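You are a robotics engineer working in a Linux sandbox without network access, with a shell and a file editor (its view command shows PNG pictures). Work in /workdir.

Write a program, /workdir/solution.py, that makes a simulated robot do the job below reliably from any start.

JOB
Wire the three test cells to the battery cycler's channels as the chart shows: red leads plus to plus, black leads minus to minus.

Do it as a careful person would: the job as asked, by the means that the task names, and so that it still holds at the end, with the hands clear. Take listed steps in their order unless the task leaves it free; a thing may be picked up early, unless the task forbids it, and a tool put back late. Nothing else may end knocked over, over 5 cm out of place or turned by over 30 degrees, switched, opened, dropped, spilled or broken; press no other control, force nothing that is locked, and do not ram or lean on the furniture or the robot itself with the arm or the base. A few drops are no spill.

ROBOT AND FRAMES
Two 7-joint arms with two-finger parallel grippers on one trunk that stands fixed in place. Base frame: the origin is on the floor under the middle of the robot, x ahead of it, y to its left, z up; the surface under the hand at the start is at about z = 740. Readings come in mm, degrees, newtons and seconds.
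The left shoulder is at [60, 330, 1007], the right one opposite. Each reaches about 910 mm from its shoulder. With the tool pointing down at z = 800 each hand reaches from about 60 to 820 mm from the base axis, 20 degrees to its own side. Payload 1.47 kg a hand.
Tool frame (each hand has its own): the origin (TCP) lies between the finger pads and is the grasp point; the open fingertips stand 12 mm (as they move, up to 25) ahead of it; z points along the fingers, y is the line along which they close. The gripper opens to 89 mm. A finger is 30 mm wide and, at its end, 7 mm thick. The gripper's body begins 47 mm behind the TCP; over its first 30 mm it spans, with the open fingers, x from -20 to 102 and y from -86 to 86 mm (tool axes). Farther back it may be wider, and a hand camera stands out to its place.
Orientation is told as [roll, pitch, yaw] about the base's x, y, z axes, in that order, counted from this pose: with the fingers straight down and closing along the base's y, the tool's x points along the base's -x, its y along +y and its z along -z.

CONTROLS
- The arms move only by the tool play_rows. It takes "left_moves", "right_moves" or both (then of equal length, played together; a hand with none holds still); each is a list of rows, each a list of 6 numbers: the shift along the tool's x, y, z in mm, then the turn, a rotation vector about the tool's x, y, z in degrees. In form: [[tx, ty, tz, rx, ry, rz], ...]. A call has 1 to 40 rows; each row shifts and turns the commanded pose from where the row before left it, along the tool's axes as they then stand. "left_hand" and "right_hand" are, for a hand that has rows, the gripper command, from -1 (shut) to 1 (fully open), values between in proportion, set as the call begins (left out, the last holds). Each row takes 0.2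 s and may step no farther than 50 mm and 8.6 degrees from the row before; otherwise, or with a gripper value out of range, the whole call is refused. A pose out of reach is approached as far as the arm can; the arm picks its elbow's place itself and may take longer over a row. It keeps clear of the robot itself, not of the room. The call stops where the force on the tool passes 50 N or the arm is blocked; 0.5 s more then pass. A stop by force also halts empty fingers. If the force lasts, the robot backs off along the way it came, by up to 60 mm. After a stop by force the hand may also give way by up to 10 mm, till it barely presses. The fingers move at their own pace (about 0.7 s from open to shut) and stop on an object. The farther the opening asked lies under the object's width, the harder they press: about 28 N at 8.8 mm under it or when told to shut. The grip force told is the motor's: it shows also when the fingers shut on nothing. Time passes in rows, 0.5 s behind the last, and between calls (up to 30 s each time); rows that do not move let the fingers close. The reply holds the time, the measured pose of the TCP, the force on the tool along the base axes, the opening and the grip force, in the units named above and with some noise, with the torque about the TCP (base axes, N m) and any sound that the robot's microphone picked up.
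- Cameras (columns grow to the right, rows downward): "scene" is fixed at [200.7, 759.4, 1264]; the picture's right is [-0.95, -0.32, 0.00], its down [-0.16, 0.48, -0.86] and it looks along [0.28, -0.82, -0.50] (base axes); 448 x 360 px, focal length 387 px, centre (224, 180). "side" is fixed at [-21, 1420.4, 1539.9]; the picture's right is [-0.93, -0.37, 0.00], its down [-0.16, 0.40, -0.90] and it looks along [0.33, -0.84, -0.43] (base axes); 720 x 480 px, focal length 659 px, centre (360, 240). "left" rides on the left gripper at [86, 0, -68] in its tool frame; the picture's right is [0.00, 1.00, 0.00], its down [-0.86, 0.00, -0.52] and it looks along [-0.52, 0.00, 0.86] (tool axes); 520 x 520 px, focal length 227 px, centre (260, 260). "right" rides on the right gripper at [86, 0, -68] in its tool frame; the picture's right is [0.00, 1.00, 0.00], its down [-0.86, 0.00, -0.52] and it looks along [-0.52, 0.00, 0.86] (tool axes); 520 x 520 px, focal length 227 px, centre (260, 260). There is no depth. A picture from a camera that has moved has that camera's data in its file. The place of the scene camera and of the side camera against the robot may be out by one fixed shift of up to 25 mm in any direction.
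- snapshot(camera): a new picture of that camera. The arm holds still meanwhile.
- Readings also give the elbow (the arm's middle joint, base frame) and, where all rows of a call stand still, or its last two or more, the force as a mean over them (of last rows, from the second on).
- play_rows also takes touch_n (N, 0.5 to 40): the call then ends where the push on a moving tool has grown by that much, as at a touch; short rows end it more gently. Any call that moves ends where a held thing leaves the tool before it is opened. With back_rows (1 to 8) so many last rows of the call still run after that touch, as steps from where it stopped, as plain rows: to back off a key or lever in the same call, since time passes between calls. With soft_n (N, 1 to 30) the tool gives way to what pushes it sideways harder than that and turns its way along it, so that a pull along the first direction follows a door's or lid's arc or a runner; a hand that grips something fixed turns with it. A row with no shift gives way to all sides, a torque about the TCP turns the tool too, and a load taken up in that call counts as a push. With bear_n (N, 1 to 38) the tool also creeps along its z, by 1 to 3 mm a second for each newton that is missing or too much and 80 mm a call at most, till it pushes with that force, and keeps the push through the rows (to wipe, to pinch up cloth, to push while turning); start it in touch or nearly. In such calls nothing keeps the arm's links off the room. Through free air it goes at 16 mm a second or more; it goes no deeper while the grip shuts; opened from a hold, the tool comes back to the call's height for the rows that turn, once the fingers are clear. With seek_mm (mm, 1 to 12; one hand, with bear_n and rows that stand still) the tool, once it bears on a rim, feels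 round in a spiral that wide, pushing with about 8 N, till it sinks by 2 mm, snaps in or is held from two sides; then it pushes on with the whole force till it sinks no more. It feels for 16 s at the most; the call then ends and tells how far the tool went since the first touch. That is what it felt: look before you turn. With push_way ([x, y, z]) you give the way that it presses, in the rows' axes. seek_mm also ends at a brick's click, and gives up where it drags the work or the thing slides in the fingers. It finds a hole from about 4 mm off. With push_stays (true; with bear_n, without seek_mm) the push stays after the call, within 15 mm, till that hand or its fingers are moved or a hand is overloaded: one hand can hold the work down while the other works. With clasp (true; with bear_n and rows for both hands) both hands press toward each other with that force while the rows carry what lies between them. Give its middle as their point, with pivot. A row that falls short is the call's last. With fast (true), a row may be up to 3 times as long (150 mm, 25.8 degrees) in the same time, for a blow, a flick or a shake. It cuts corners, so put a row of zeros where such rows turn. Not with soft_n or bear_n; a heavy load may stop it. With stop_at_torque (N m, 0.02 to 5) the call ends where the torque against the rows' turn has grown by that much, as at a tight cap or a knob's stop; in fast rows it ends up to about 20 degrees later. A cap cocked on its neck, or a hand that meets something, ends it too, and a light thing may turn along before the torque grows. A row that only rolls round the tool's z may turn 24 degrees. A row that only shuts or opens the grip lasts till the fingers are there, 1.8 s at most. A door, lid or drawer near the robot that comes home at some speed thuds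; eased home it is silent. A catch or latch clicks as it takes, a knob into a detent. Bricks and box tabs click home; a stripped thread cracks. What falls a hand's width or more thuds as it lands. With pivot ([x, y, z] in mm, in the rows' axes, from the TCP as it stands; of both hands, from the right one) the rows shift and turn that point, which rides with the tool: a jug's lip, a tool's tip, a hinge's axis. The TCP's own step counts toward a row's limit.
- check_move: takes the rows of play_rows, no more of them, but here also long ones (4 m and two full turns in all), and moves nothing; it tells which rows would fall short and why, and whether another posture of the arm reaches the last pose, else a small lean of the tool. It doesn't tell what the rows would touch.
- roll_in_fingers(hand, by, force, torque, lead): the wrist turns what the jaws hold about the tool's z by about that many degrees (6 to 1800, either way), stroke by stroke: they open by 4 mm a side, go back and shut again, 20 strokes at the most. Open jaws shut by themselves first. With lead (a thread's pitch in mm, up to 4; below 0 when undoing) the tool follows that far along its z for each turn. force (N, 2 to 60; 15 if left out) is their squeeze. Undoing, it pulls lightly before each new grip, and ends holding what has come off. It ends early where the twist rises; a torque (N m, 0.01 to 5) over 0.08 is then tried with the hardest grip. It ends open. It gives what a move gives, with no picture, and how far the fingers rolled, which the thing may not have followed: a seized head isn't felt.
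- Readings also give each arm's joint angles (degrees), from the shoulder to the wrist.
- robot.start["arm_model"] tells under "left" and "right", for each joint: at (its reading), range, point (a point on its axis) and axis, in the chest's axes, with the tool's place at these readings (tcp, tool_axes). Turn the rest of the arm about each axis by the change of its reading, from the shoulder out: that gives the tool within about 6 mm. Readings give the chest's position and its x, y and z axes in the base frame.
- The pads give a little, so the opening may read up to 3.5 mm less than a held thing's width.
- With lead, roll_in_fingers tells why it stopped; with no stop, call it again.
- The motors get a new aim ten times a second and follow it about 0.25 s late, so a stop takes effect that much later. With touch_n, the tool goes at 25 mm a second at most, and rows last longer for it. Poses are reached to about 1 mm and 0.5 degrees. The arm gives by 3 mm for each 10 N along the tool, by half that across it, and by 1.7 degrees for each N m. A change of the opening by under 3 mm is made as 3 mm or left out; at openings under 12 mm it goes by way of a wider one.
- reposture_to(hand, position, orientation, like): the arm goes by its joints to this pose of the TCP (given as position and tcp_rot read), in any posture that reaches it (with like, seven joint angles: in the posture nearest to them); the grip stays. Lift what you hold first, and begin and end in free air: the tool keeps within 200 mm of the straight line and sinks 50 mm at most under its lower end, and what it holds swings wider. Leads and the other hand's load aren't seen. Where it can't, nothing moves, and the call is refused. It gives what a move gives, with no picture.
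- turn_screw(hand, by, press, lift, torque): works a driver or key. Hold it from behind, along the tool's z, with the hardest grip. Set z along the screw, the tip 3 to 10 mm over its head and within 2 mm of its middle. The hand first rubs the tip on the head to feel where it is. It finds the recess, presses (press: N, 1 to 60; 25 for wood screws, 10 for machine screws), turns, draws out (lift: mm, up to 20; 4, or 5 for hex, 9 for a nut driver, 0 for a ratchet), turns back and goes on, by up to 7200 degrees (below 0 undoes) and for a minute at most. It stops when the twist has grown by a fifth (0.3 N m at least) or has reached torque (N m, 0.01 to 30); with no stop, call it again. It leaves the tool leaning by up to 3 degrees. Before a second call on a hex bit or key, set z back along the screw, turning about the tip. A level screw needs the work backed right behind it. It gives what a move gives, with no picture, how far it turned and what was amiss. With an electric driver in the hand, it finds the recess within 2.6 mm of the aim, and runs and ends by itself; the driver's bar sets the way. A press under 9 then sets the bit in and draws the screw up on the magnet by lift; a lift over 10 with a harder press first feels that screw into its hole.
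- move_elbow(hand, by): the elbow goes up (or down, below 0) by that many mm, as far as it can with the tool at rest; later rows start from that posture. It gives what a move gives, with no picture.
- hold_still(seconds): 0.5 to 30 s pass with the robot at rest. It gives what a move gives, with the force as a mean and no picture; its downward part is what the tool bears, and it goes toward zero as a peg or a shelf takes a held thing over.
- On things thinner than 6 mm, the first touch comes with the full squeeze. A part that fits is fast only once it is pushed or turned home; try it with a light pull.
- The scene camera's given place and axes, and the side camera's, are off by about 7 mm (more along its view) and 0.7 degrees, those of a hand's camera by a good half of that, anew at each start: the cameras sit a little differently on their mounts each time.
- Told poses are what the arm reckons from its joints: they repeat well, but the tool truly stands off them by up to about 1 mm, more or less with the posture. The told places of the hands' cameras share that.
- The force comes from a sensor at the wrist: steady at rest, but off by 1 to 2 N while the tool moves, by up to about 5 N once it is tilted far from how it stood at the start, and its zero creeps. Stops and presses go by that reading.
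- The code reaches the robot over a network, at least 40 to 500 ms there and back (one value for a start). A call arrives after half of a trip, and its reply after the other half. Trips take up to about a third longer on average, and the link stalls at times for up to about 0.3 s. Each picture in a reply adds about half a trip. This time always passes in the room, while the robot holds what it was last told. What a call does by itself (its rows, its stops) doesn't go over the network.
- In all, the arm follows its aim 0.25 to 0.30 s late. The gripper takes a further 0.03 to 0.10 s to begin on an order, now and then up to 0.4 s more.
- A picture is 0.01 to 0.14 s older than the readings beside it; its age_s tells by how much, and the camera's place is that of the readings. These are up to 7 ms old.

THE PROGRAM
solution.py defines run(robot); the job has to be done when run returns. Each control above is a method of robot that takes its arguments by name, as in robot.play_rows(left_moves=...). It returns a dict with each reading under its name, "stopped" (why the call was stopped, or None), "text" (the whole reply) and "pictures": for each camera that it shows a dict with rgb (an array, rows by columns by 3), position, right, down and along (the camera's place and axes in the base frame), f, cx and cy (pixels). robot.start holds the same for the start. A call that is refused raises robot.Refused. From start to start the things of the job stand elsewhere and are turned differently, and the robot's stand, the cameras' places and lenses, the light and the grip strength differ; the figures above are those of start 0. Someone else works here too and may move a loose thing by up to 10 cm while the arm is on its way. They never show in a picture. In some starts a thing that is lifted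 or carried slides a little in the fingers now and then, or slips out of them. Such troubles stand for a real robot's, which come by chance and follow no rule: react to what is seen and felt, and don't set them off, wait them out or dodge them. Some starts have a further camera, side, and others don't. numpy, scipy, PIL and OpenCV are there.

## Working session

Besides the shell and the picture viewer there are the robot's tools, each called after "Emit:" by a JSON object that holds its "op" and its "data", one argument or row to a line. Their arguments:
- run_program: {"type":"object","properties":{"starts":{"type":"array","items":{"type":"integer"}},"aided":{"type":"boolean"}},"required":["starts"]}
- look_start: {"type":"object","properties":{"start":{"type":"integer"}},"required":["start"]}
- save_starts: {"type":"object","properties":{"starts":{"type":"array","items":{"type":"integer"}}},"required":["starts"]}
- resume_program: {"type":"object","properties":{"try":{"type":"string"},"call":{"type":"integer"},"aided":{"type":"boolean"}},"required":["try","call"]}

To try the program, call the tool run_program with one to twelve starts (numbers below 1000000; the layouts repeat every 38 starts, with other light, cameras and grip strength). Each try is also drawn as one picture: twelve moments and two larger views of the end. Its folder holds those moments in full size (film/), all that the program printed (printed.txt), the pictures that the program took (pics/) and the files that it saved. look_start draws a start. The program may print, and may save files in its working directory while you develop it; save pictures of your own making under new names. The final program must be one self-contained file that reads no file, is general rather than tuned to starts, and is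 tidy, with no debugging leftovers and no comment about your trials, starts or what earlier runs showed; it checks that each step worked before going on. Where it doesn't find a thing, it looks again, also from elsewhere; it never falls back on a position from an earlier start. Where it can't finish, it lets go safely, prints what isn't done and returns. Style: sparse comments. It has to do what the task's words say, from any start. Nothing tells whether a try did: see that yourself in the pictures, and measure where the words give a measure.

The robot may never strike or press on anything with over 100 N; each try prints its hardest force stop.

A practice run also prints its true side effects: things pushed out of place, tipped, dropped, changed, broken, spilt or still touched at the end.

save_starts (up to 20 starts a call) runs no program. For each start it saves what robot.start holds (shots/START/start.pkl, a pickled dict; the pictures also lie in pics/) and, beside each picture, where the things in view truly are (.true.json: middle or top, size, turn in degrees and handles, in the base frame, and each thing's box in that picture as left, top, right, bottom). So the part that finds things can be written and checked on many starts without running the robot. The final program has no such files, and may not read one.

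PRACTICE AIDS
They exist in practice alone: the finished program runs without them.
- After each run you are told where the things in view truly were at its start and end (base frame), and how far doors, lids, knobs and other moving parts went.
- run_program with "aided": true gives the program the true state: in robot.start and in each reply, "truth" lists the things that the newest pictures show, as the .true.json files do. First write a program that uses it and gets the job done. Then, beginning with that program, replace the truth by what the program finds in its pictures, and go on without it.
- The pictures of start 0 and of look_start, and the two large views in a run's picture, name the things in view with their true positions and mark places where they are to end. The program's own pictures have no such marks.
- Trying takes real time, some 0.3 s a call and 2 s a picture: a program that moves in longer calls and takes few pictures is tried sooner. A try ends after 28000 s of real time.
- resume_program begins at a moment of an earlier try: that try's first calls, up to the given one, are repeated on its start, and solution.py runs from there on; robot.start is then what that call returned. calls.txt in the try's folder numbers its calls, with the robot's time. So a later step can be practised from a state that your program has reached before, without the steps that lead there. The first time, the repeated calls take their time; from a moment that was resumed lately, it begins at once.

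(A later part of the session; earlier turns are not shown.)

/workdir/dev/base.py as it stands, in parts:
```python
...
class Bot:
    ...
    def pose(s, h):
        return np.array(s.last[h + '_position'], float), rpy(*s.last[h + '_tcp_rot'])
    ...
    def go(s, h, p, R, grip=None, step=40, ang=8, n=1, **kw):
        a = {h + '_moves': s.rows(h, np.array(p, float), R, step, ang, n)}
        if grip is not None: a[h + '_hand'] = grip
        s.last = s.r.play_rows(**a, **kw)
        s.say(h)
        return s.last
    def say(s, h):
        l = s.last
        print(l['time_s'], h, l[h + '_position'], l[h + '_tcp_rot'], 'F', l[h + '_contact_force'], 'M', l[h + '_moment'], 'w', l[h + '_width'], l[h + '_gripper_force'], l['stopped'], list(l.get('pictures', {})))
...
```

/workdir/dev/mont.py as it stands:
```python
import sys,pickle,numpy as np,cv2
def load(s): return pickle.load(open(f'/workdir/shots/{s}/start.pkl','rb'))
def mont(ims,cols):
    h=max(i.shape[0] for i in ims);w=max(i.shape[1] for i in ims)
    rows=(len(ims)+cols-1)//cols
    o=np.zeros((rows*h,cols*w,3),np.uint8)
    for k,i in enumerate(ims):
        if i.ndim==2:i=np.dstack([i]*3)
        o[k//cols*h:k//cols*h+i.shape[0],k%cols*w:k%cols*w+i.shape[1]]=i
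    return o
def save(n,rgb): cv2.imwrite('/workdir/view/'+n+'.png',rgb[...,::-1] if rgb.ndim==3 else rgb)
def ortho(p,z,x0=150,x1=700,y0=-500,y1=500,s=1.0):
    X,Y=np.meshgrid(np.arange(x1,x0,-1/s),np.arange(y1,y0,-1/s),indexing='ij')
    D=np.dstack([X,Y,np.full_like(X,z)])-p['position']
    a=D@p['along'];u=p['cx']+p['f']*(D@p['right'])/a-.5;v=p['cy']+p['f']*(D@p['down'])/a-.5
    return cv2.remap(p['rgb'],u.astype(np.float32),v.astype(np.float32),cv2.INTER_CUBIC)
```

View /workdir/runs/034_start166/film.png

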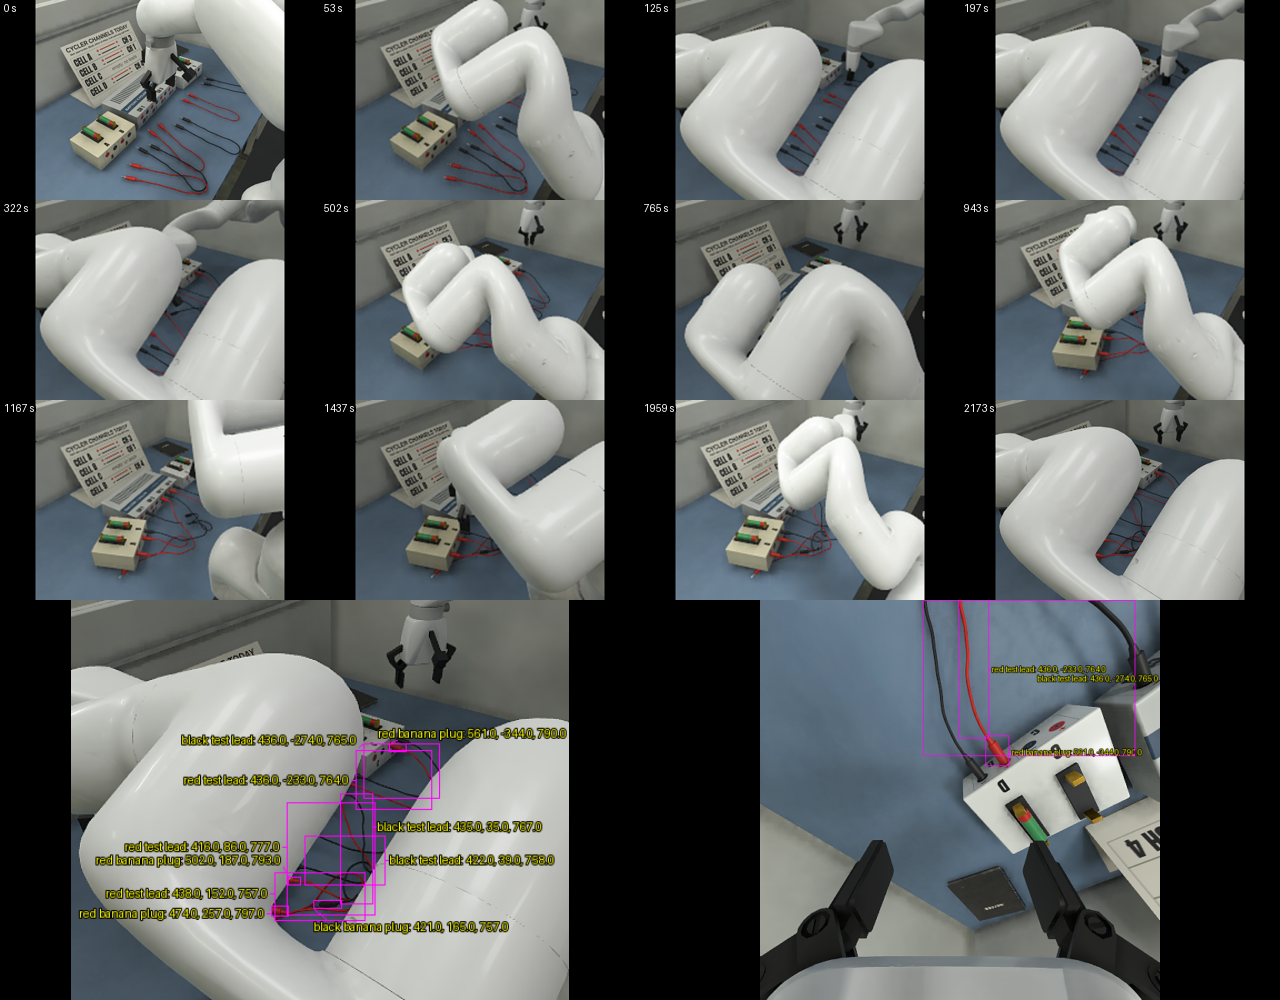

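```bash
cd /workdir; grep -n "SHIFT\|=====\|TROUBLE\|moved\|carry\|BAD\|ALARM\|NO WAY\|unplug\|REGRIP\|AGAIN\|REFIT" runs/034_start166/notes.txt | cut -c1-230 | head -90
```

```text
32:===== black [ 510.3 -394.3  746.5] -> cell D - 114.4
42:===== red [ 515.2 -157.   746.5] -> CH 4 + 150.6
52:===== black [ 509.7 -337.9  746.5] -> CH 4 - 187.4
61:===== red [ 519.2 -213.   746.5] -> cell D + 225.1
70:===== black [447.    9.3 746.5] -> CH 3 - 260.0
80:moved black [447.  -41.5 746.5] [512.3 -46.8 746.5] 62.5 97.5
82:===== red [511.   51.4 746.5] -> CH 3 + 304.8
93:===== black [466.3 157.1 746.5] -> CH 1 - 345.0
104:moved black [493.  194.4 746.5] [519.6 204.5 746.5] 5.5 85.0
105:===== black [519.6 204.5 746.5] -> cell B - 388.9
109:SHIFT black [519.9 204.4 746.5] 5.0 hold [515.9 204.1 746.5] 5.0 20.0 0.0 0.0 goal [488.9 196.8 746.5] 0.0 10.6 after [492.9 197.2 746.5]
117:===== red [446.7 308.4 746.5] -> cell B + 427.0
129:===== red [482.3 267.2 746.5] -> CH 1 + 467.3
139:===== red [526.5 103.9 746.5] -> cell A + 505.6
143:SHIFT red [527.4 104.1 746.5] 22.8 hold [471.1  78.2 746.5] 28.8 14.0 62.0 0.0 goal [396.1  78.2 746.5] 0.0 162.1 after [456.9  90.2 746.5]
149:moved red [456.9  90.2 746.5] [453.  114.9 746.5] 49.9 66.5
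153:SHIFT red [453.  114.9 746.5] 49.9 hold [437.6  96.6 746.5] 49.9 20.0 0.0 0.0 goal [367.6 -24.7 746.5] -37.9 71.8 after [391.  -19.7 746.5]
160:moved red [410.4  22.5 746.5] [429.5  42.7 746.5] 8.8 96.1
164:SHIFT red [429.5  42.7 746.5] 8.8 hold [378.3  33.4 746.5] 11.8 14.0 52.0 0.0 goal [279.3 -65.6 746.5] 0.0 77.6 after [321.5 -35.1 746.5]
169:TROUBLE a red plug couldn't be got clear of the cords
171:AGAIN [ 1.8 -0.2  0.  -0.8]
173:REFIT [ 0.5 -0.   0.  -0.2]
174:AGAIN [ 0.5 -0.1  0.3 -1. ]
176:REFIT [-0.7 -0.2  0.  -0.2]
177:AGAIN [-0.1 -1.5  0.2 -0.7]
180:REFIT [ 0.4 -0.1  0.  -0.1]
181:unplug CH 1 +
183:unplug down 652.5 l [559.1, 87.3, 810.2] [0.3, 0.3, 5.1] F [0.0, 0.1, -0.8] M [-0.01, 0.02, -0.01] w 21.7 0.1
184:unplug held 653.7 l [559.5, 86.2, 810.1] [0.2, 0.3, 5.0] F [-0.1, -1.7, -0.7] M [-0.03, -0.01, -0.06] w 12.7 26.4
185:unplug pulled 656.7 l [528.5, 84.8, 810.4] [0.3, 0.3, 5.1] F [0.1, 0.0, -0.6] M [0.01, 0.02, -0.02] w 12.7 26.8 heard: pop
187:===== red [426.4  40.4 746.5] -> cell A + 681.0
189:moved red [426.4  40.4 746.5] [435.8  63.9 746.5] 24.4 97.6
193:SHIFT red [435.8  63.9 746.5] 24.4 hold [340.6   5.9 746.5] 39.4 14.0 112.0 0.0 goal [241.6 -93.1 746.5] 0.0 74.4 after [328.7 -22.7 746.5]
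207:===== red [482.  267.7 746.5] -> CH 1 + 769.2
211:SHIFT red [493.  269.7 746.5] 77.2 hold [472.6 212.6 746.5] 24.2 24.9 62.0 57.6 goal [351.3 282.6 746.5] 0.0 219.9 after [413.1 277.  746.5]
217:moved red [488.8 270.1 746.5] [519.3 258.4 746.5] 47.5 92.7
222:SHIFT red [518.8 258.7 746.5] 48.0 hold [491.3 227.  746.5] 5.0 39.2 42.0 172.9 goal [370.1 297.  746.5] 0.0 439.5 after [410.7 286.6 746.5]
227:TROUBLE a red plug couldn't be got clear of the cords
229:AGAIN [-55.4 -51.6   0.   21.3]
231:REFIT [-58.1 -54.3   0.   21.3]
232:AGAIN [-2.8  4.1  0.3 -0.9]
234:REFIT [-2.7  4.3  0.  -1.3]
235:AGAIN [-1.1 -2.5  0.2 -2.5]
238:REFIT [-0.  -0.3  0.  -0.1]
239:unplug cell A +
241:unplug down 884.0 l [456.0, 239.6, 847.0] [-0.2, -0.1, 22.1] F [-1.6, -0.2, 3.5] M [0.05, 0.0, -0.02] w 21.7 0.1 stopped in row 2 (left hand): the force on the tool changed by as much as was asked; the commanded pose now lies 
242:unplug held 885.4 l [456.5, 240.4, 847.2] [-0.2, -0.1, 22.1] F [0.0, -0.5, -0.9] M [0.05, -0.01, -0.01] w 0.0 22.1
243:===== red [487.1 266.9 746.5] -> CH 1 + 889.5
252:moved red [487.1 266.9 746.5] [461.3 233.7 746.5] 37.2 51.7
261:ALARM [-120.   78.  144.  164.  -36.   91. -129.] 957.7 l [246.1, 290.5, 929.6] [0.1, 0.0, 0.0] F [-0.1, -0.3, -0.8] M [0.01, 0.0, -0.01] w 20.1 0.0 left hand out of reach, approached as far as the arm can: row 10 (row 10: the
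264:ALARM [-160.   70.  154.  166.  -25.   82. -166.] 969.2 l [246.3, 368.2, 929.9] [0.0, -0.1, 0.1] F [0.0, -0.4, -1.0] M [0.01, -0.01, -0.01] w 20.1 0.0 left hand out of reach, approached as far as the arm can: row 10 (row 10: t
279:TROUBLE a red plug wasn't found
281:AGAIN [ 2.   2.1  0.  -0. ]
284:REFIT [0. 0. 0. 0.]
285:AGAIN [-1.4  0.7  0.3  0.4]
287:REFIT [1.  0.8 0.  0.1]
288:AGAIN [-1.1 -1.4  0.2 -0.4]
290:REFIT [-0.2  0.3  0.   0.1]
291:===== black [514.6 -45.5 746.5] -> cell A - 1043.0
296:SHIFT black [515.  -45.8 746.5] 65.0 hold [504.9 -67.5 746.5] 45.0 30.9 0.0 0.0 goal [429.9 -67.5 746.5] -33.0 39.1 after [453.4 -62.6 746.5]
302:moved black [453.4 -62.6 746.5] [469.5 -25.3 746.5] 63.5 91.5
306:SHIFT black [468.9 -27.2 746.5] 64.1 hold [467.1 -30.8 746.5] 64.1 20.0 0.0 0.0 goal [438.8 -59.1 746.5] -52.1 11.2 after [442.8 -58.2 746.5]
315:TROUBLE a plug didn't go home in cell A -
319:AGAIN [ 0.8  3.3  0.  -0. ]
321:REFIT [-2.5  1.   0.   2.1]
322:AGAIN [-0.3  0.8  0.3  0.3]
325:REFIT [-0.9 -0.8  0.  -0.1]
326:AGAIN [-0.9 -0.5  0.2 -2.5]
329:REFIT [ 0.2  0.1  0.  -0.1]
330:===== black [442.8 -58.2 746.5] -> cell A - 1186.6
343:in REGRIP 1234.9 l [480.4, 210.8, 810.8] [0.3, 0.3, 24.1] F [-0.3, -0.3, -0.6] M [0.01, -0.06, -0.02] w 0.0 20.2
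345:TROUBLE a plug didn't go home in cell A -
348:AGAIN [10.2 13.5  0.  -6.1]
350:REFIT [ 8.1 10.3  0.  -4.6]
351:AGAIN [-1.4  1.5  0.3 -1.6]
353:REFIT [-0.1 -0.2  0.   0. ]
354:AGAIN [-1.1 -0.6  0.2 -2.3]
357:REFIT [-0.4 -0.2  0.   0.1]
358:===== black [450.  -54.4 746.5] -> cell A - 1264.2
405:TROUBLE a black plug wasn't found
408:AGAIN [ 2.1  2.9  0.  -1.4]
410:REFIT [ 0.   0.1  0.  -0. ]
411:AGAIN [-0.2  0.6  0.3  0.4]
414:REFIT [ 0.4  0.1  0.  -0.1]
415:AGAIN [-0.2 -1.3  0.2 -0.5]
418:REFIT [ 0.1  0.3  0.  -0. ]
419:===== red [487.1 266.9 746.5] -> CH 1 + 1452.9
422:moved black [450.  -54.4 746.5] [417.  157.9 746.5] 27.7 85.5
428:moved red [487.1 266.9 746.5] [483.2 232.  746.5] 14.9 49.6
437:ALARM [  33.  -69.  -23.  167.  -22.   82. -152.] 1518.7 l [245.4, 314.3, 930.2] [-0.1, 0.0, 0.0] F [0.1, 0.0, -0.8] M [-0.05, -0.01, -0.03] w 20.5 0.0 left hand out of reach, approached as far as the arm can: row 11 (row 11: 
```

```bash
cd /workdir; sed -n 129,260p runs/034_start166/notes.txt | cut -c1-260; cat dev/crop.py; cat dev/t42.py
```

```text
===== red [482.3 267.2 746.5] -> CH 1 + 467.3
[pic 50 left hover t=470]
at red [482.  267.7 746.5] 60.9 blocked 0.0 0.0
down 477.6 l [479.8, 264.1, 766.6] [0.1, 0.0, 61.1] F [0.0, 0.1, -0.7] M [-0.02, 0.02, 0.0] w 19.5 0.1
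held 478.8 l [479.8, 264.2, 766.6] [0.1, 0.0, 61.0] F [0.0, 0.1, -0.7] M [-0.01, 0.01, 0.0] w 12.7 26.7
[pic 51 left line_up t=494]
bore [ 0.1  0.1 -0. ] tip [-39.2   0.   20.1]
in 7.0 497.7 l [547.0, 84.7, 810.3] [0.2, 0.2, 5.1] F [-4.2, 0.3, -1.6] M [0.04, 0.16, 0.02] w 12.7 26.6
push 24 19.4 499.7 l [559.4, 85.8, 810.4] [0.3, 0.5, 5.1] F [-10.1, 2.7, 1.0] M [0.02, 0.15, 0.08] w 12.7 26.8 heard: snap
push 27 19.5 500.7 l [559.5, 85.8, 810.4] [0.5, 0.6, 5.0] F [-17.3, 3.9, 3.5] M [0.09, 0.17, 0.13] w 12.7 26.8
===== red [526.5 103.9 746.5] -> cell A + 505.6
[pic 52 left hover t=508]
at red [527.4 104.1 746.5] 22.8 blocked 304.0 79.3
[pic 53 left hover t=512]
SHIFT red [527.4 104.1 746.5] 22.8 hold [471.1  78.2 746.5] 28.8 14.0 62.0 0.0 goal [396.1  78.2 746.5] 0.0 162.1 after [456.9  90.2 746.5]
down 519.5 l [470.5, 79.2, 765.4] [0.0, -0.1, 28.8] F [0.1, -0.1, -0.6] M [0.01, 0.04, -0.01] w 13.9 0.1
held 520.7 l [470.5, 79.2, 765.5] [0.0, -0.1, 28.8] F [0.0, 0.1, -0.5] M [-0.02, 0.02, -0.01] w 3.1 26.9
drawn 525.7 l [396.2, 79.7, 773.7] [0.0, -0.2, 28.8] F [-0.1, -0.1, -0.7] M [-0.01, 0.0, -0.01] w 3.1 26.9
risen 535.0 l [395.4, 79.3, 880.6] [-0.1, -0.1, 28.8] F [0.1, -0.1, -0.8] M [0.01, 0.02, -0.01] w 22.3 0.0
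[pic 54 left hover t=539]
moved red [456.9  90.2 746.5] [453.  114.9 746.5] 49.9 66.5
at red [453.  114.9 746.5] 49.9 blocked 323.2 40.3
home 543.2 l [539.5, 400.7, 960.4] [0.0, 0.0, 39.7] F [-0.6, 0.3, -0.5] M [-0.05, -0.05, 0.0] w 19.5 0.0
[pic 55 left hover t=547]
SHIFT red [453.  114.9 746.5] 49.9 hold [437.6  96.6 746.5] 49.9 20.0 0.0 0.0 goal [367.6 -24.7 746.5] -37.9 71.8 after [391.  -19.7 746.5]
down 555.9 l [437.9, 96.8, 766.7] [0.1, 0.0, 49.8] F [-0.3, 0.0, -0.5] M [-0.01, -0.02, -0.01] w 19.5 0.0
held 557.1 l [437.8, 96.8, 766.8] [0.1, 0.1, 49.8] F [-0.2, 0.1, -0.6] M [-0.03, 0.0, 0.0] w 12.7 27.1
drawn 564.3 l [377.8, -8.8, 773.9] [0.1, -0.3, 16.5] F [2.6, 1.7, -0.6] M [0.01, -0.05, 0.04] w 12.7 27.1 stopped in row 6 (left hand): the force on the tool changed by as much as was asked; the commanded pose now lies on the row's line, as far along as th
risen 575.2 l [388.8, 13.0, 879.5] [0.1, -0.2, 16.4] F [-0.3, -0.2, -0.8] M [0.0, -0.02, -0.01] w 21.7 0.1
home 580.4 l [540.5, 398.4, 960.4] [-0.1, 0.0, 40.0] F [0.0, 0.0, -0.6] M [-0.01, 0.02, -0.01] w 88.3 0.0
[pic 56 left hover t=585]
moved red [410.4  22.5 746.5] [429.5  42.7 746.5] 8.8 96.1
at red [429.5  42.7 746.5] 8.8 blocked 128.8 0.0
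home 590.2 l [540.2, 399.1, 959.9] [0.1, 0.1, 39.8] F [-0.2, -0.1, -1.0] M [-0.01, -0.02, 0.0] w 20.1 0.1
[pic 57 left hover t=595]
SHIFT red [429.5  42.7 746.5] 8.8 hold [378.3  33.4 746.5] 11.8 14.0 52.0 0.0 goal [279.3 -65.6 746.5] 0.0 77.6 after [321.5 -35.1 746.5]
down 604.4 l [377.7, 33.9, 765.3] [0.0, -0.1, 11.7] F [-0.2, 0.1, -0.7] M [-0.02, -0.01, -0.01] w 13.9 0.0
held 605.6 l [377.7, 33.9, 765.3] [0.0, -0.1, 11.7] F [-0.3, 0.0, -0.7] M [-0.01, -0.03, -0.01] w 3.1 27.2
drawn 609.2 l [358.4, 12.3, 774.1] [-0.1, -0.5, 12.2] F [3.0, 1.1, -0.6] M [0.03, -0.04, 0.03] w 3.1 27.0 stopped in row 2 (left hand): the force on the tool changed by as much as was asked; the commanded pose now lies on the row's line, as far along as th
risen 620.0 l [374.8, 31.0, 879.5] [0.1, 0.1, 11.7] F [-0.2, 0.0, -0.9] M [-0.01, -0.01, -0.01] w 22.3 0.1
TROUBLE a red plug couldn't be got clear of the cords
[pic 58 left find_boxes t=627]
AGAIN [ 1.8 -0.2  0.  -0.8]
[pic 59 left face_view t=631]
REFIT [ 0.5 -0.   0.  -0.2]
AGAIN [ 0.5 -0.1  0.3 -1. ]
[pic 60 left face_view t=635]
REFIT [-0.7 -0.2  0.  -0.2]
AGAIN [-0.1 -1.5  0.2 -0.7]
home 638.2 l [539.9, 399.3, 959.6] [-0.2, -0.1, 39.8] F [-0.1, -0.3, -1.1] M [0.01, -0.01, -0.02] w 88.7 0.0
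[pic 61 right face_view t=642]
REFIT [ 0.4 -0.1  0.  -0.1]
unplug CH 1 +
home 643.3 r [540.8, -400.6, 960.4] [0.0, 0.1, -39.9] F [-0.1, 0.5, 0.0] M [-0.08, -0.02, 0.0] w 88.3 0.2
unplug down 652.5 l [559.1, 87.3, 810.2] [0.3, 0.3, 5.1] F [0.0, 0.1, -0.8] M [-0.01, 0.02, -0.01] w 21.7 0.1
unplug held 653.7 l [559.5, 86.2, 810.1] [0.2, 0.3, 5.0] F [-0.1, -1.7, -0.7] M [-0.03, -0.01, -0.06] w 12.7 26.4
unplug pulled 656.7 l [528.5, 84.8, 810.4] [0.3, 0.3, 5.1] F [0.1, 0.0, -0.6] M [0.01, 0.02, -0.02] w 12.7 26.8 heard: pop
risen 679.3 l [480.7, 265.4, 881.3] [0.0, -0.1, 61.1] F [0.0, -0.1, -0.9] M [0.0, 0.01, -0.02] w 21.7 0.1
===== red [426.4  40.4 746.5] -> cell A + 681.0
[pic 62 left hover t=684]
moved red [426.4  40.4 746.5] [435.8  63.9 746.5] 24.4 97.6
at red [435.8  63.9 746.5] 24.4 blocked 80.8 0.0
home 688.7 l [540.4, 398.7, 959.9] [0.3, 0.1, 39.8] F [-0.1, -0.1, -0.7] M [0.0, -0.02, -0.02] w 20.5 0.0
[pic 63 left hover t=694]
SHIFT red [435.8  63.9 746.5] 24.4 hold [340.6   5.9 746.5] 39.4 14.0 112.0 0.0 goal [241.6 -93.1 746.5] 0.0 74.4 after [328.7 -22.7 746.5]
down 703.3 l [339.9, 6.4, 765.8] [-0.2, 0.0, 39.4] F [0.1, 0.0, -0.6] M [-0.02, 0.03, -0.02] w 14.3 0.0
held 704.5 l [340.4, 5.6, 765.9] [-0.3, 0.0, 39.4] F [0.2, -0.4, -0.5] M [0.04, 0.0, -0.01] w 3.1 27.4
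drawn 712.0 l [240.8, -92.7, 773.1] [-0.2, -0.1, 39.3] F [0.2, -0.5, -0.7] M [0.05, 0.0, -0.01] w 3.1 26.4
risen 721.1 l [241.0, -92.3, 880.5] [-0.3, 0.0, 39.4] F [0.0, -0.5, -0.9] M [0.05, 0.0, -0.02] w 22.3 0.1
[pic 64 left hover t=726]
at red [320.3  -9.3 746.5] 58.0 blocked 0.0 0.0
down 733.3 l [318.0, -13.6, 766.5] [0.1, 0.2, 57.8] F [-0.1, -0.3, -0.7] M [0.03, 0.0, -0.01] w 19.5 0.0
held 734.5 l [318.0, -13.6, 766.7] [0.1, 0.2, 57.8] F [0.0, -0.2, -0.6] M [0.01, 0.02, -0.01] w 12.7 26.5
[pic 65 left line_up t=757]
bore [-0.4  0.   0. ] tip [-39.8   0.   20.2]
in 7.7 760.6 l [521.5, 305.6, 809.9] [0.4, 0.3, 0.7] F [-4.0, -0.9, -1.9] M [0.03, 0.1, -0.02] w 12.7 26.4
push 24 20.1 762.6 l [533.9, 305.9, 810.1] [0.5, 0.7, 0.8] F [-9.9, 0.4, 0.9] M [0.06, 0.17, 0.05] w 12.7 26.3 heard: snap
push 27 20.2 763.8 l [534.0, 305.8, 810.2] [0.5, 0.8, 0.7] F [-17.4, 0.9, 4.7] M [0.05, 0.11, 0.07] w 12.7 26.7
===== red [482.  267.7 746.5] -> CH 1 + 769.2
[pic 66 left hover t=772]
at red [493.  269.7 746.5] 77.2 blocked 0.0 146.4
[pic 67 left hover t=776]
SHIFT red [493.  269.7 746.5] 77.2 hold [472.6 212.6 746.5] 24.2 24.9 62.0 57.6 goal [351.3 282.6 746.5] 0.0 219.9 after [413.1 277.  746.5]
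down 784.4 l [472.8, 213.3, 765.6] [0.1, -0.1, 24.2] F [0.1, -0.1, 0.0] M [0.01, 0.03, -0.02] w 25.1 0.0
held 785.6 l [472.7, 213.1, 765.0] [0.1, -0.1, 24.2] F [-0.2, 0.1, 0.3] M [0.05, 0.05, -0.02] w 3.7 26.7
drawn 789.3 l [445.0, 229.7, 773.8] [0.0, -0.4, 24.2] F [-0.1, -0.4, -1.1] M [0.03, 0.02, -0.02] w 3.7 26.8 stopped in row 2 (left hand): the force on the tool changed by as much as was asked; the commanded pose now lies on the row's line, as far along as th
risen 801.0 l [466.5, 215.9, 879.3] [-0.2, 0.0, 24.2] F [0.1, -0.4, -0.7] M [0.02, 0.03, -0.03] w 21.7 0.0
[pic 68 left hover t=805]
moved red [488.8 270.1 746.5] [519.3 258.4 746.5] 47.5 92.7
[pic 69 left hover t=810]
at red [518.8 258.7 746.5] 48.0 blocked 390.4 388.0
home 813.9 l [540.5, 399.1, 960.4] [0.1, 0.1, 40.0] F [0.3, -0.4, -0.8] M [0.05, 0.04, -0.02] w 19.5 0.1
[pic 70 left hover t=817]
SHIFT red [518.8 258.7 746.5] 48.0 hold [491.3 227.  746.5] 5.0 39.2 42.0 172.9 goal [370.1 297.  746.5] 0.0 439.5 after [410.7 286.6 746.5]
down 827.1 l [491.7, 227.8, 766.1] [-0.3, 0.1, 5.0] F [-0.1, 0.1, 1.3] M [-0.04, 0.0, -0.02] w 38.8 0.1
held 828.2 l [491.3, 227.9, 765.0] [0.4, 0.0, 5.0] F [-0.8, -0.8, -0.6] M [0.05, 0.05, 0.01] w 2.8 26.9
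drawn 833.2 l [434.7, 261.1, 773.4] [0.4, 0.0, 5.0] F [1.7, -1.1, -1.2] M [0.08, 0.07, -0.03] w 2.8 26.9 stopped in row 3 (left hand): the force on the tool changed by as much as was asked; the commanded pose now lies on the row's line, as far along as th
risen 842.5 l [455.8, 248.2, 829.1] [0.4, 0.0, 5.0] F [2.0, -0.7, -3.9] M [0.04, 0.1, -0.02] w 22.0 0.4 stopped in row 2 (left hand): the force on the tool changed by as much as was asked; the commanded pose now lies on the row's line, as far along as th
TROUBLE a red plug couldn't be got clear of the cords
[pic 71 left find_boxes t=861]
AGAIN [-55.4 -51.6   0.   21.3]
[pic 72 left face_view t=865]
REFIT [-58.1 -54.3   0.   21.3]
AGAIN [-2.8  4.1  0.3 -0.9]
[pic 73 left face_view t=869]
REFIT [-2.7  4.3  0.  -1.3]
AGAIN [-1.1 -2.5  0.2 -2.5]
home 873.2 l [540.5, 400.2, 959.9] [0.1, 0.1, 40.0] F [0.1, -0.4, -0.8] M [0.04, 0.01, -0.02] w 88.7 0.0
[pic 74 right face_view t=876]
REFIT [-0.  -0.3  0.  -0.1]
unplug cell A +
home 878.5 r [540.5, -400.3, 960.6] [-0.1, 0.2, -40.1] F [-0.4, 0.1, 0.0] M [-0.03, -0.07, 0.0] w 88.3 0.0
unplug down 884.0 l [456.0, 239.6, 847.0] [-0.2, -0.1, 22.1] F [-1.6, -0.2, 3.5] M [0.05, 0.0, -0.02] w 21.7 0.1 stopped in row 2 (left hand): the force on the tool changed by as much as was asked; the commanded pose now lies on the row's line, as far along as
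unplug held 885.4 l [456.5, 240.4, 847.2] [-0.2, -0.1, 22.1] F [0.0, -0.5, -0.9] M [0.05, -0.01, -0.01] w 0.0 22.1
===== red [487.1 266.9 746.5] -> CH 1 + 889.5
[pic 75 left hover t=893]
[pic 76 left hover t=896]
[pic 77 left hover t=899]
[pic 78 left hover t=902]
[pic 79 left hover t=907]
[pic 80 left search t=910]
[pic 81 left search t=914]
[pic 82 left search t=919]
moved red [487.1 266.9 746.5] [461.3 233.7 746.5] 37.2 51.7
[pic 83 left hover t=922]
[pic 84 left search t=926]
[pic 85 left search t=930]
[pic 86 left search t=935]
home 938.7 l [539.8, 398.9, 960.3] [-0.1, 0.0, 40.0] F [-0.1, -0.2, -0.8] M [0.0, 0.0, -0.01] w 20.1 0.0
[pic 87 left search t=943]
[pic 88 left search t=949]
[pic 89 left search t=954]
import sys;sys.path.insert(0,'/workdir/dev')
from mont import *
# crop.py run cols scale x0 y0 x1 y1 idx...
L,ex=pickle.load(open('/workdir/runs/'+sys.argv[1]+'/log.pkl','rb'))
cols=int(sys.argv[2]);sc=float(sys.argv[3]);x0,y0,x1,y1=map(int,sys.argv[4:8])
idx=[]
for a in sys.argv[8:]:
    if '-' in a: idx+=range(int(a.split('-')[0]),min(len(L),int(a.split('-')[1])+1))
    else: idx.append(int(a))
ims=[]
for i in idx:
    im=cv2.resize(L[i]['rgb'][y0:y1,x0:x1][::-1,::-1],None,fx=sc,fy=sc,interpolation=cv2.INTER_CUBIC if sc>1 else cv2.INTER_AREA)
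    cv2.putText(im,f"{i} {L[i]['side'][0]} {L[i].get('tag','')}",(4,16),0,.55,(255,255,0),2)
    ims.append(im)
save('a',mont(ims,cols))
from ld import *
g=mod('p1_vision','p2_plugs','p2b_chart','p3_motion','p4_plan');globals().update({k:v for k,v in g.items() if k not in('mod','views')})
def getviews(run):
    L,ex=pickle.load(open('/workdir/runs/'+run+'/log.pkl','rb'))
    cams={}
    for l in L:
        c=Camera.__new__(Camera);c.__dict__.update(l['cam']);cams[l['side']]=c
    return L,ex,[View(l['rgb'],cams[l['side']],l['position'],l['axes']) for l in L]
def top(v,x,y,hx=170,hy=150,s=1.0):
    xs,ys=np.meshgrid(np.arange(x+hx,x-hx,-1./s),np.arange(y+hy,y-hy,-1./s),indexing='ij')
    return np.nan_to_num(v.sample(np.dstack([xs,ys,np.full_like(xs,746.5)]))).clip(0,255).astype(np.uint8)
if __name__=='__main__':
    L,ex,V=getviews(sys.argv[1]);x,y,s,cols=map(float,sys.argv[2:6]);ims=[]
    for i in map(int,sys.argv[6:]):
        im=top(V[i],x,y,s=s)
        cv2.putText(im,str(i),(4,16),0,.55,(255,255,0),2);ims.append(im)
    save('a',mont(ims,int(cols)))
```

```bash
cd /workdir; ls runs/034_start166 runs/034_start166/film; cat runs/034_start166/printed.txt | tail -20; head -5 runs/034_start166/calls.txt
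```

```text
runs/034_start166:
calls.txt
film
film.png
log.pkl
notes.txt
pics
printed.txt
scenes.pkl
solution.py

runs/034_start166/film:
00_0s.png
01_53s.png
02_125s.png
03_197s.png
04_322s.png
05_502s.png
06_765s.png
07_943s.png
08_1167s.png
09_1437s.png
10_1959s.png
11_2173s.png
Trouble with cell A +: a red plug couldn't be got clear of the cords.
Trouble with CH 1 +: a red plug couldn't be got clear of the cords.
Trouble with CH 1 +: a red plug wasn't found.
Trouble with cell A -: a plug didn't go home in cell A -.
Trouble with cell A -: a plug didn't go home in cell A -.
Trouble with cell A -: a black plug wasn't found.
Trouble with CH 1 +: a red plug wasn't found.
Trouble with cell A -: a black plug wasn't found.
Trouble with CH 1 +: a red plug wasn't found.
Trouble with cell A -: a black plug wasn't found.
Not done: no plug in CH 1 +, cell A -.
shifts 9 alarms 8 bad 0 pics 304 margin 69
1 3.4 s reposture_to
2 4.6 s hold_still
3 4.8 s snapshot
4 9.2 s reposture_to
5 10.4 s hold_still
```

```bash
cd /workdir; python3 dev/t42.py 034_start166 470 170 1.1 4 50 52 54 56 62 63 64 66 68 69 70 72
```

```text
(no output)
```

View /workdir/view/a.png

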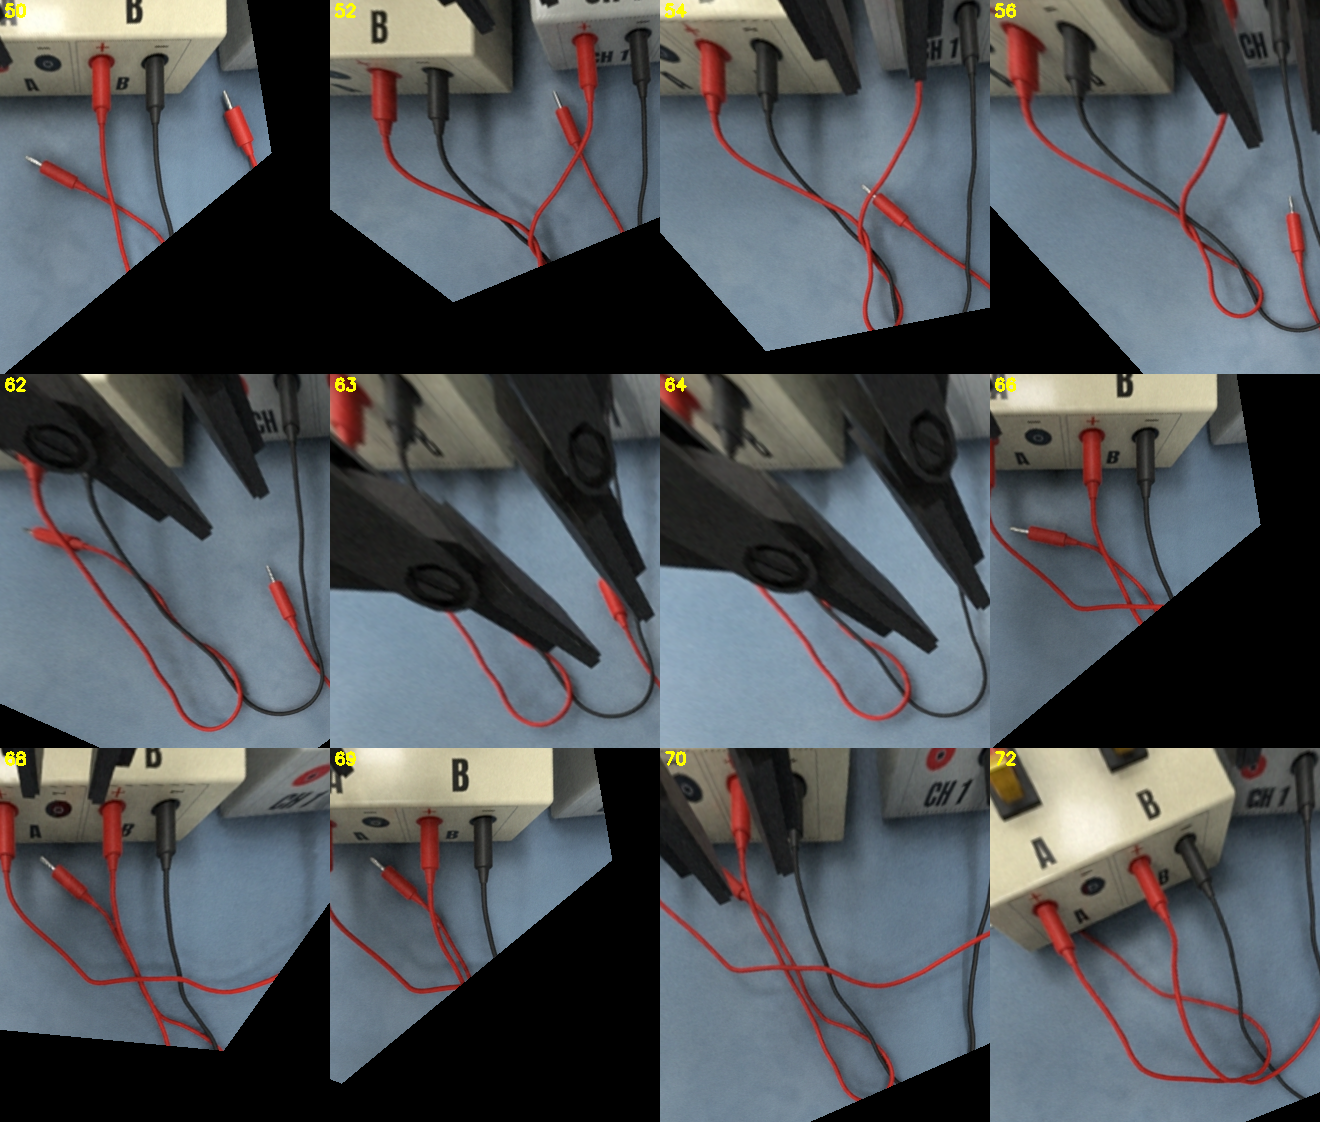

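```bash
cd /workdir; awk '$2>818 && $2<866' runs/034_start166/calls.txt; cat dev/base.py | head -60; grep -c "risen.*stopped" runs/0[2-3]*/notes.txt | grep -v ":0"; cat runs/0[2-3]*/notes.txt | grep -c "^risen"
```

```text
470 819.1 s check_move
471 821.7 s play_rows
472 825.1 s play_rows
473 827.1 s play_rows
474 828.2 s play_rows
475 829.4 s play_rows
476 833.2 s play_rows
477 835.0 s play_rows
478 836.0 s play_rows
479 837.6 s play_rows
480 838.8 s play_rows
481 842.5 s play_rows
482 848.3 s play_rows
483 849.4 s play_rows
484 850.4 s play_rows
485 857.0 s play_rows
486 859.4 s play_rows
487 860.7 s hold_still
488 860.9 s snapshot
489 863.5 s play_rows
490 864.7 s hold_still
491 865.0 s snapshot
import pickle, time
import numpy as np, cv2
from scipy.spatial.transform import Rotation as Rot
R0 = np.diag([-1.0, 1.0, -1.0])
def rpy(r, p, y): return Rot.from_euler('xyz', [r, p, y], degrees=True).as_matrix() @ R0
class Bot:
    def __init__(s, robot):
        s.r = robot; s.last = robot.start; s.log = []
    def pose(s, h):
        return np.array(s.last[h + '_position'], float), rpy(*s.last[h + '_tcp_rot'])
    def rows(s, h, p, R, step=40, ang=8, n=1):
        p0, Ra = s.pose(h)
        rv = Rot.from_matrix(Ra.T @ R).as_rotvec()
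        n = max(n, int(np.ceil(np.linalg.norm(p - p0) / step)), int(np.ceil(np.degrees(np.linalg.norm(rv)) / ang)))
        out = []
        for i in range(n):
            Ri = Ra @ Rot.from_rotvec(rv * i / n).as_matrix()
            out.append([*map(float, Ri.T @ (p - p0) / n), *map(float, np.degrees(rv) / n)])
        return out
    def go(s, h, p, R, grip=None, step=40, ang=8, n=1, **kw):
        a = {h + '_moves': s.rows(h, np.array(p, float), R, step, ang, n)}
        if grip is not None: a[h + '_hand'] = grip
        s.last = s.r.play_rows(**a, **kw)
        s.say(h)
        return s.last
    def say(s, h):
        l = s.last
        print(l['time_s'], h, l[h + '_position'], l[h + '_tcp_rot'], 'F', l[h + '_contact_force'], 'M', l[h + '_moment'], 'w', l[h + '_width'], l[h + '_gripper_force'], l['stopped'], list(l.get('pictures', {})))
    def snap(s, c, tag=''):
        r = s.r.snapshot(camera=c)
        s.log.append((tag, c, {k: v for k, v in r.items()}))
        s.last = r if 'left_position' in r else s.last
        return r
    def dump(s):
        pickle.dump(s.log, open('log.pkl', 'wb'))
runs/021_start3/notes.txt:2
runs/021_start46/notes.txt:1
runs/034_start166/notes.txt:1
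360
```

```bash
cd /workdir; grep -B4 -A3 "risen.*stopped" runs/0[2-3]*/notes.txt | cut -c1-215 | grep -v "034_start166" | head -70
```

```text
runs/021_start3/notes.txt-SHIFT red [555.2 -27.3 746.5] 5.5 hold [551.3 -27.6 746.5] 5.5 20.0 0.0 3.7 goal [454.7  -1.8 746.5] 0.0 75.0 after [458.7  -1.4 746.5]
runs/021_start3/notes.txt-down 688.8 l [551.3, -28.1, 766.8] [0.2, 0.0, 5.8] F [0.4, 0.0, 0.3] M [-0.01, 0.05, 0.0] w 19.6 0.0
runs/021_start3/notes.txt-held 689.9 l [551.4, -28.1, 767.0] [0.2, 0.0, 5.8] F [0.4, 0.1, 0.4] M [-0.01, 0.05, 0.0] w 12.7 28.2
runs/021_start3/notes.txt-drawn 695.4 l [456.5, -2.1, 775.3] [0.0, 0.2, 6.0] F [4.2, -0.9, 0.3] M [-0.03, 0.06, 0.05] w 12.7 27.7
runs/021_start3/notes.txt:risen 704.0 l [457.8, -1.6, 873.5] [0.1, 0.0, 5.8] F [4.1, -0.8, -2.4] M [0.01, -0.01, 0.07] w 22.4 0.2 stopped in row 3 (left hand): the force on the tool changed by as much as was asked; 
runs/021_start3/notes.txt-[pic 77 left hover t=709]
runs/021_start3/notes.txt-moved red [458.7  -1.4 746.5] [474.4  26.8 746.5] -22.4 69.7
runs/021_start3/notes.txt-[pic 78 left hover t=712]
--
runs/021_start3/notes.txt-SHIFT red [530.4  -3.8 746.5] -26.7 hold [535.7  -6.5 746.5] -26.7 20.0 0.0 0.0 goal [449.1 -56.5 746.5] 14.7 68.4 after [443.3 -55.3 746.5]
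runs/021_start3/notes.txt-down 1350.5 l [536.6, -6.4, 767.4] [0.1, 0.0, -26.7] F [0.2, 0.0, -0.2] M [0.0, 0.03, 0.0] w 20.4 0.1
runs/021_start3/notes.txt-held 1351.5 l [536.6, -6.4, 767.4] [0.1, 0.0, -26.7] F [0.3, 0.0, -0.1] M [0.0, 0.03, 0.0] w 12.7 27.8
runs/021_start3/notes.txt-drawn 1356.1 l [483.0, -37.9, 775.1] [0.2, -0.4, -16.7] F [3.9, 0.1, 0.1] M [-0.03, 0.05, 0.03] w 12.7 28.0 stopped in row 3 (left hand): the force on the tool changed by as much as was ask
runs/021_start3/notes.txt:risen 1366.4 l [505.5, -25.7, 870.5] [0.3, -0.6, -16.8] F [2.4, -0.9, -2.1] M [0.0, -0.08, 0.04] w 21.6 0.2 stopped in row 3 (left hand): the force on the tool changed by as much as was ask
runs/021_start3/notes.txt-[pic 132 left hover t=1371]
runs/021_start3/notes.txt-moved red [498.7 -22.5 746.5] [538.4 -35.3 746.5] -9.3 76.2
runs/021_start3/notes.txt-[pic 133 left hover t=1374]
--
runs/021_start46/notes.txt-SHIFT red [598.1 115.4 746.5] 52.8 hold [553.3  36.3 746.5] -19.2 14.0 102.0 3.6 goal [466.7 -13.7 746.5] 0.0 279.0 after [539.4  57.7 746.5]
runs/021_start46/notes.txt-down 1785.5 l [553.2, 36.6, 765.7] [0.0, -0.1, -19.1] F [0.5, 0.8, -0.1] M [-0.15, 0.09, 0.02] w 13.5 0.0
runs/021_start46/notes.txt-held 1786.7 l [553.1, 36.6, 765.8] [0.0, -0.1, -19.1] F [0.8, 0.9, 0.1] M [-0.16, 0.14, 0.02] w 2.8 28.2
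runs/021_start46/notes.txt-drawn 1792.5 l [484.8, -4.3, 774.3] [0.0, -0.3, -19.0] F [4.0, 1.0, 0.6] M [-0.12, 0.08, 0.06] w 2.8 27.9 stopped in row 3 (left hand): the force on the tool changed by as much as was aske
runs/021_start46/notes.txt:risen 1803.8 l [506.8, 9.5, 869.7] [0.3, -0.7, -18.7] F [3.2, 0.2, -1.7] M [-0.11, 0.03, 0.06] w 21.5 0.1 stopped in row 3 (left hand): the force on the tool changed by as much as was aske
runs/021_start46/notes.txt-[pic 153 left hover t=1810]
runs/021_start46/notes.txt-[pic 154 left hover t=1814]
runs/021_start46/notes.txt-[pic 155 left hover t=1818]
--
```

```bash
cd /workdir; cp solution.py dev/dev_034.txt; cat dev/base.py > solution.py; cat >> solution.py <<'EOF'

def run(robot):
    b = Bot(robot); h = 'left'
    b.say(h)
    p, R = b.pose(h)
    def pics(tag):
        for c in ('left', 'scene'):
            im = robot.snapshot(camera=c)['pictures'][c]['rgb']
            cv2.imwrite(f'x_{tag}_{c}.png', np.asarray(im)[..., ::-1])
    pics('0')
    b.go(h, [p[0], p[1], 880], R, touch_n=6.0); pics('1')
    p, R = b.pose(h)
    b.go(h, p, R, grip=1.0); print(b.last['text'][-300:]); pics('2')
    for z in (845, 860, 880):
        b.go(h, [p[0], p[1], z], R); pics(str(z))
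    b.go(h, [p[0], p[1], 930], R, touch_n=6.0); pics('930')
EOF
```

```text
(no output)
```

Emit:
{"op": "resume_program", "data": {
  "try": "034_start166",
  "call": 480,
  "aided": true
}}

```text
start 166: the program ran to its end; ended at 858 s after 20 calls; force stops 0; side effects: cy red lead0 is still touched; cy red lead1 is still touched; picture: runs/035_start166/film.png
truly, at the start (base frame, mm): red test lead middle [327.0, 235.0, 743.0]; red banana plug middle [453.0, 312.0, 746.0], turned -68.0 degrees; red banana plug middle [473.0, 264.0, 746.0], turned -72.0 degrees; black test lead middle [337.0, 183.0, 745.0]; black banana plug middle [495.0, 195.0, 746.0], turned -88.0 degrees; black banana plug middle [469.0, 158.0, 746.0], turned -85.0 degrees; red test lead middle [375.0, 113.0, 743.0]; red banana plug middle [519.0, 102.0, 746.0], turned -101.0 degrees; red banana plug middle [513.0, 50.0, 746.0], turned -107.0 degrees; black test lead middle [304.0, -13.0, 743.0]; black banana plug middle [451.0, 10.0, 746.0], turned -91.0 degrees; black banana plug middle [450.0, -42.0, 746.0], turned -91.0 degrees; red test lead middle [370.0, -181.0, 743.0]; red banana plug middle [517.0, -158.0, 746.0], turned -91.0 degrees; red banana plug middle [516.0, -210.0, 746.0], turned -91.0 degrees; black test lead middle [364.0, -397.0, 743.0]
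truly, at the end (base frame, mm): red test lead middle [438.0, 193.0, 831.0]; red banana plug middle [526.0, 219.0, 828.0], turned -84.0 degrees; red banana plug middle [544.0, 285.0, 747.0], turned -16.0 degrees; black test lead middle [412.0, 107.0, 780.0]; black banana plug middle [529.0, 182.0, 825.0], turned -83.0 degrees; black banana plug middle [568.0, 68.0, 790.0], turned -90.0 degrees; red test lead middle [472.0, 157.0, 865.0]; red banana plug middle [519.0, 296.0, 827.0], turned -82.0 degrees; red banana plug middle [568.0, -44.0, 791.0], turned -96.0 degrees; black test lead middle [431.0, -134.0, 753.0]; black banana plug middle [568.0, -84.0, 790.0], turned -90.0 degrees; black banana plug middle [516.0, -43.0, 747.0], turned -24.0 degrees; red test lead middle [431.0, -228.0, 764.0]; red banana plug middle [569.0, -122.0, 790.0], turned -90.0 degrees; red banana plug middle [561.0, -344.0, 790.0], turned -92.0 degrees; black test lead middle [430.0, -269.0, 765.0]
838.8 left [455.7, 248.0, 766.6] [0.4, -0.1, 5.0] F [0.1, -0.3, -0.8] M [0.01, 0.01, -0.01] w 22.0 0.0 None []
843.3 left [456.0, 248.3, 830.3] [0.4, 0.0, 5.0] F [0.9, -1.0, -2.6] M [0.06, 0.06, -0.01] w 21.7 0.1 stopped in row 2 (left hand): the force on the tool changed by as much as was asked; the commanded pose now lies on the row's line, as far along as the tool got []
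849.9 left [457.7, 245.2, 828.1] [0.8, 0.5, 5.6] F [11.6, -10.1, -13.7] M [0.61, 0.36, 0.39] w 82.2 0.1 None []
gripper_force: 0.1
right_joint angles: [-85.3, 27.4, 87.8, 112.5, -29.4, 69.2, -126.5]
right_elbow: [123.2, -462.0, 1266.2]
left joints allow a turn about the tool's z of: [50.0, -330.0]
chest position: [0.5, -0.1, 1006.9]
chest axes: [[1.0, 0.0, -0.0005], [0.0, 1.0, 0.0001], [0.0005, -0.0001, 1.0]]
851.6 left [457.2, 245.8, 844.0] [1.0, -0.4, 5.3] F [19.1, -18.3, -22.9] M [0.96, 0.53, 0.61] w 82.2 0.2 None []
853.5 left [455.7, 249.2, 858.1] [0.6, 0.2, 4.8] F [20.8, -20.4, -25.8] M [1.11, 0.54, 0.57] w 82.2 0.1 None []
855.2 left [452.6, 250.1, 878.2] [0.8, 0.3, 5.2] F [12.4, -16.0, -22.8] M [1.08, 0.4, 0.57] w 82.8 0.0 None []
857.6 left [453.1, 249.0, 882.7] [2.0, 0.8, 5.6] F [7.5, -7.3, -18.9] M [0.73, 0.34, 0.27] w 83.1 0.1 stopped in row 1 (left hand): the force on the tool changed by as much as was asked; the commanded pose now lies on the row's line, as far along as the tool got []
```

```bash
cd /workdir/runs/035_start166; python3 -c "
import cv2,numpy as np
a=[cv2.resize(cv2.imread(f'x_{t}_left.png')[::-1,::-1],(440,440)) for t in ('0','1','2')]
b=[cv2.resize(cv2.imread(f'x_{t}_scene.png'),(440,354)) for t in ('0','1','2')]
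cv2.imwrite('/workdir/view/a.png',np.vstack([np.hstack(a),np.hstack(b)]))"
```

```text
(no output)
```

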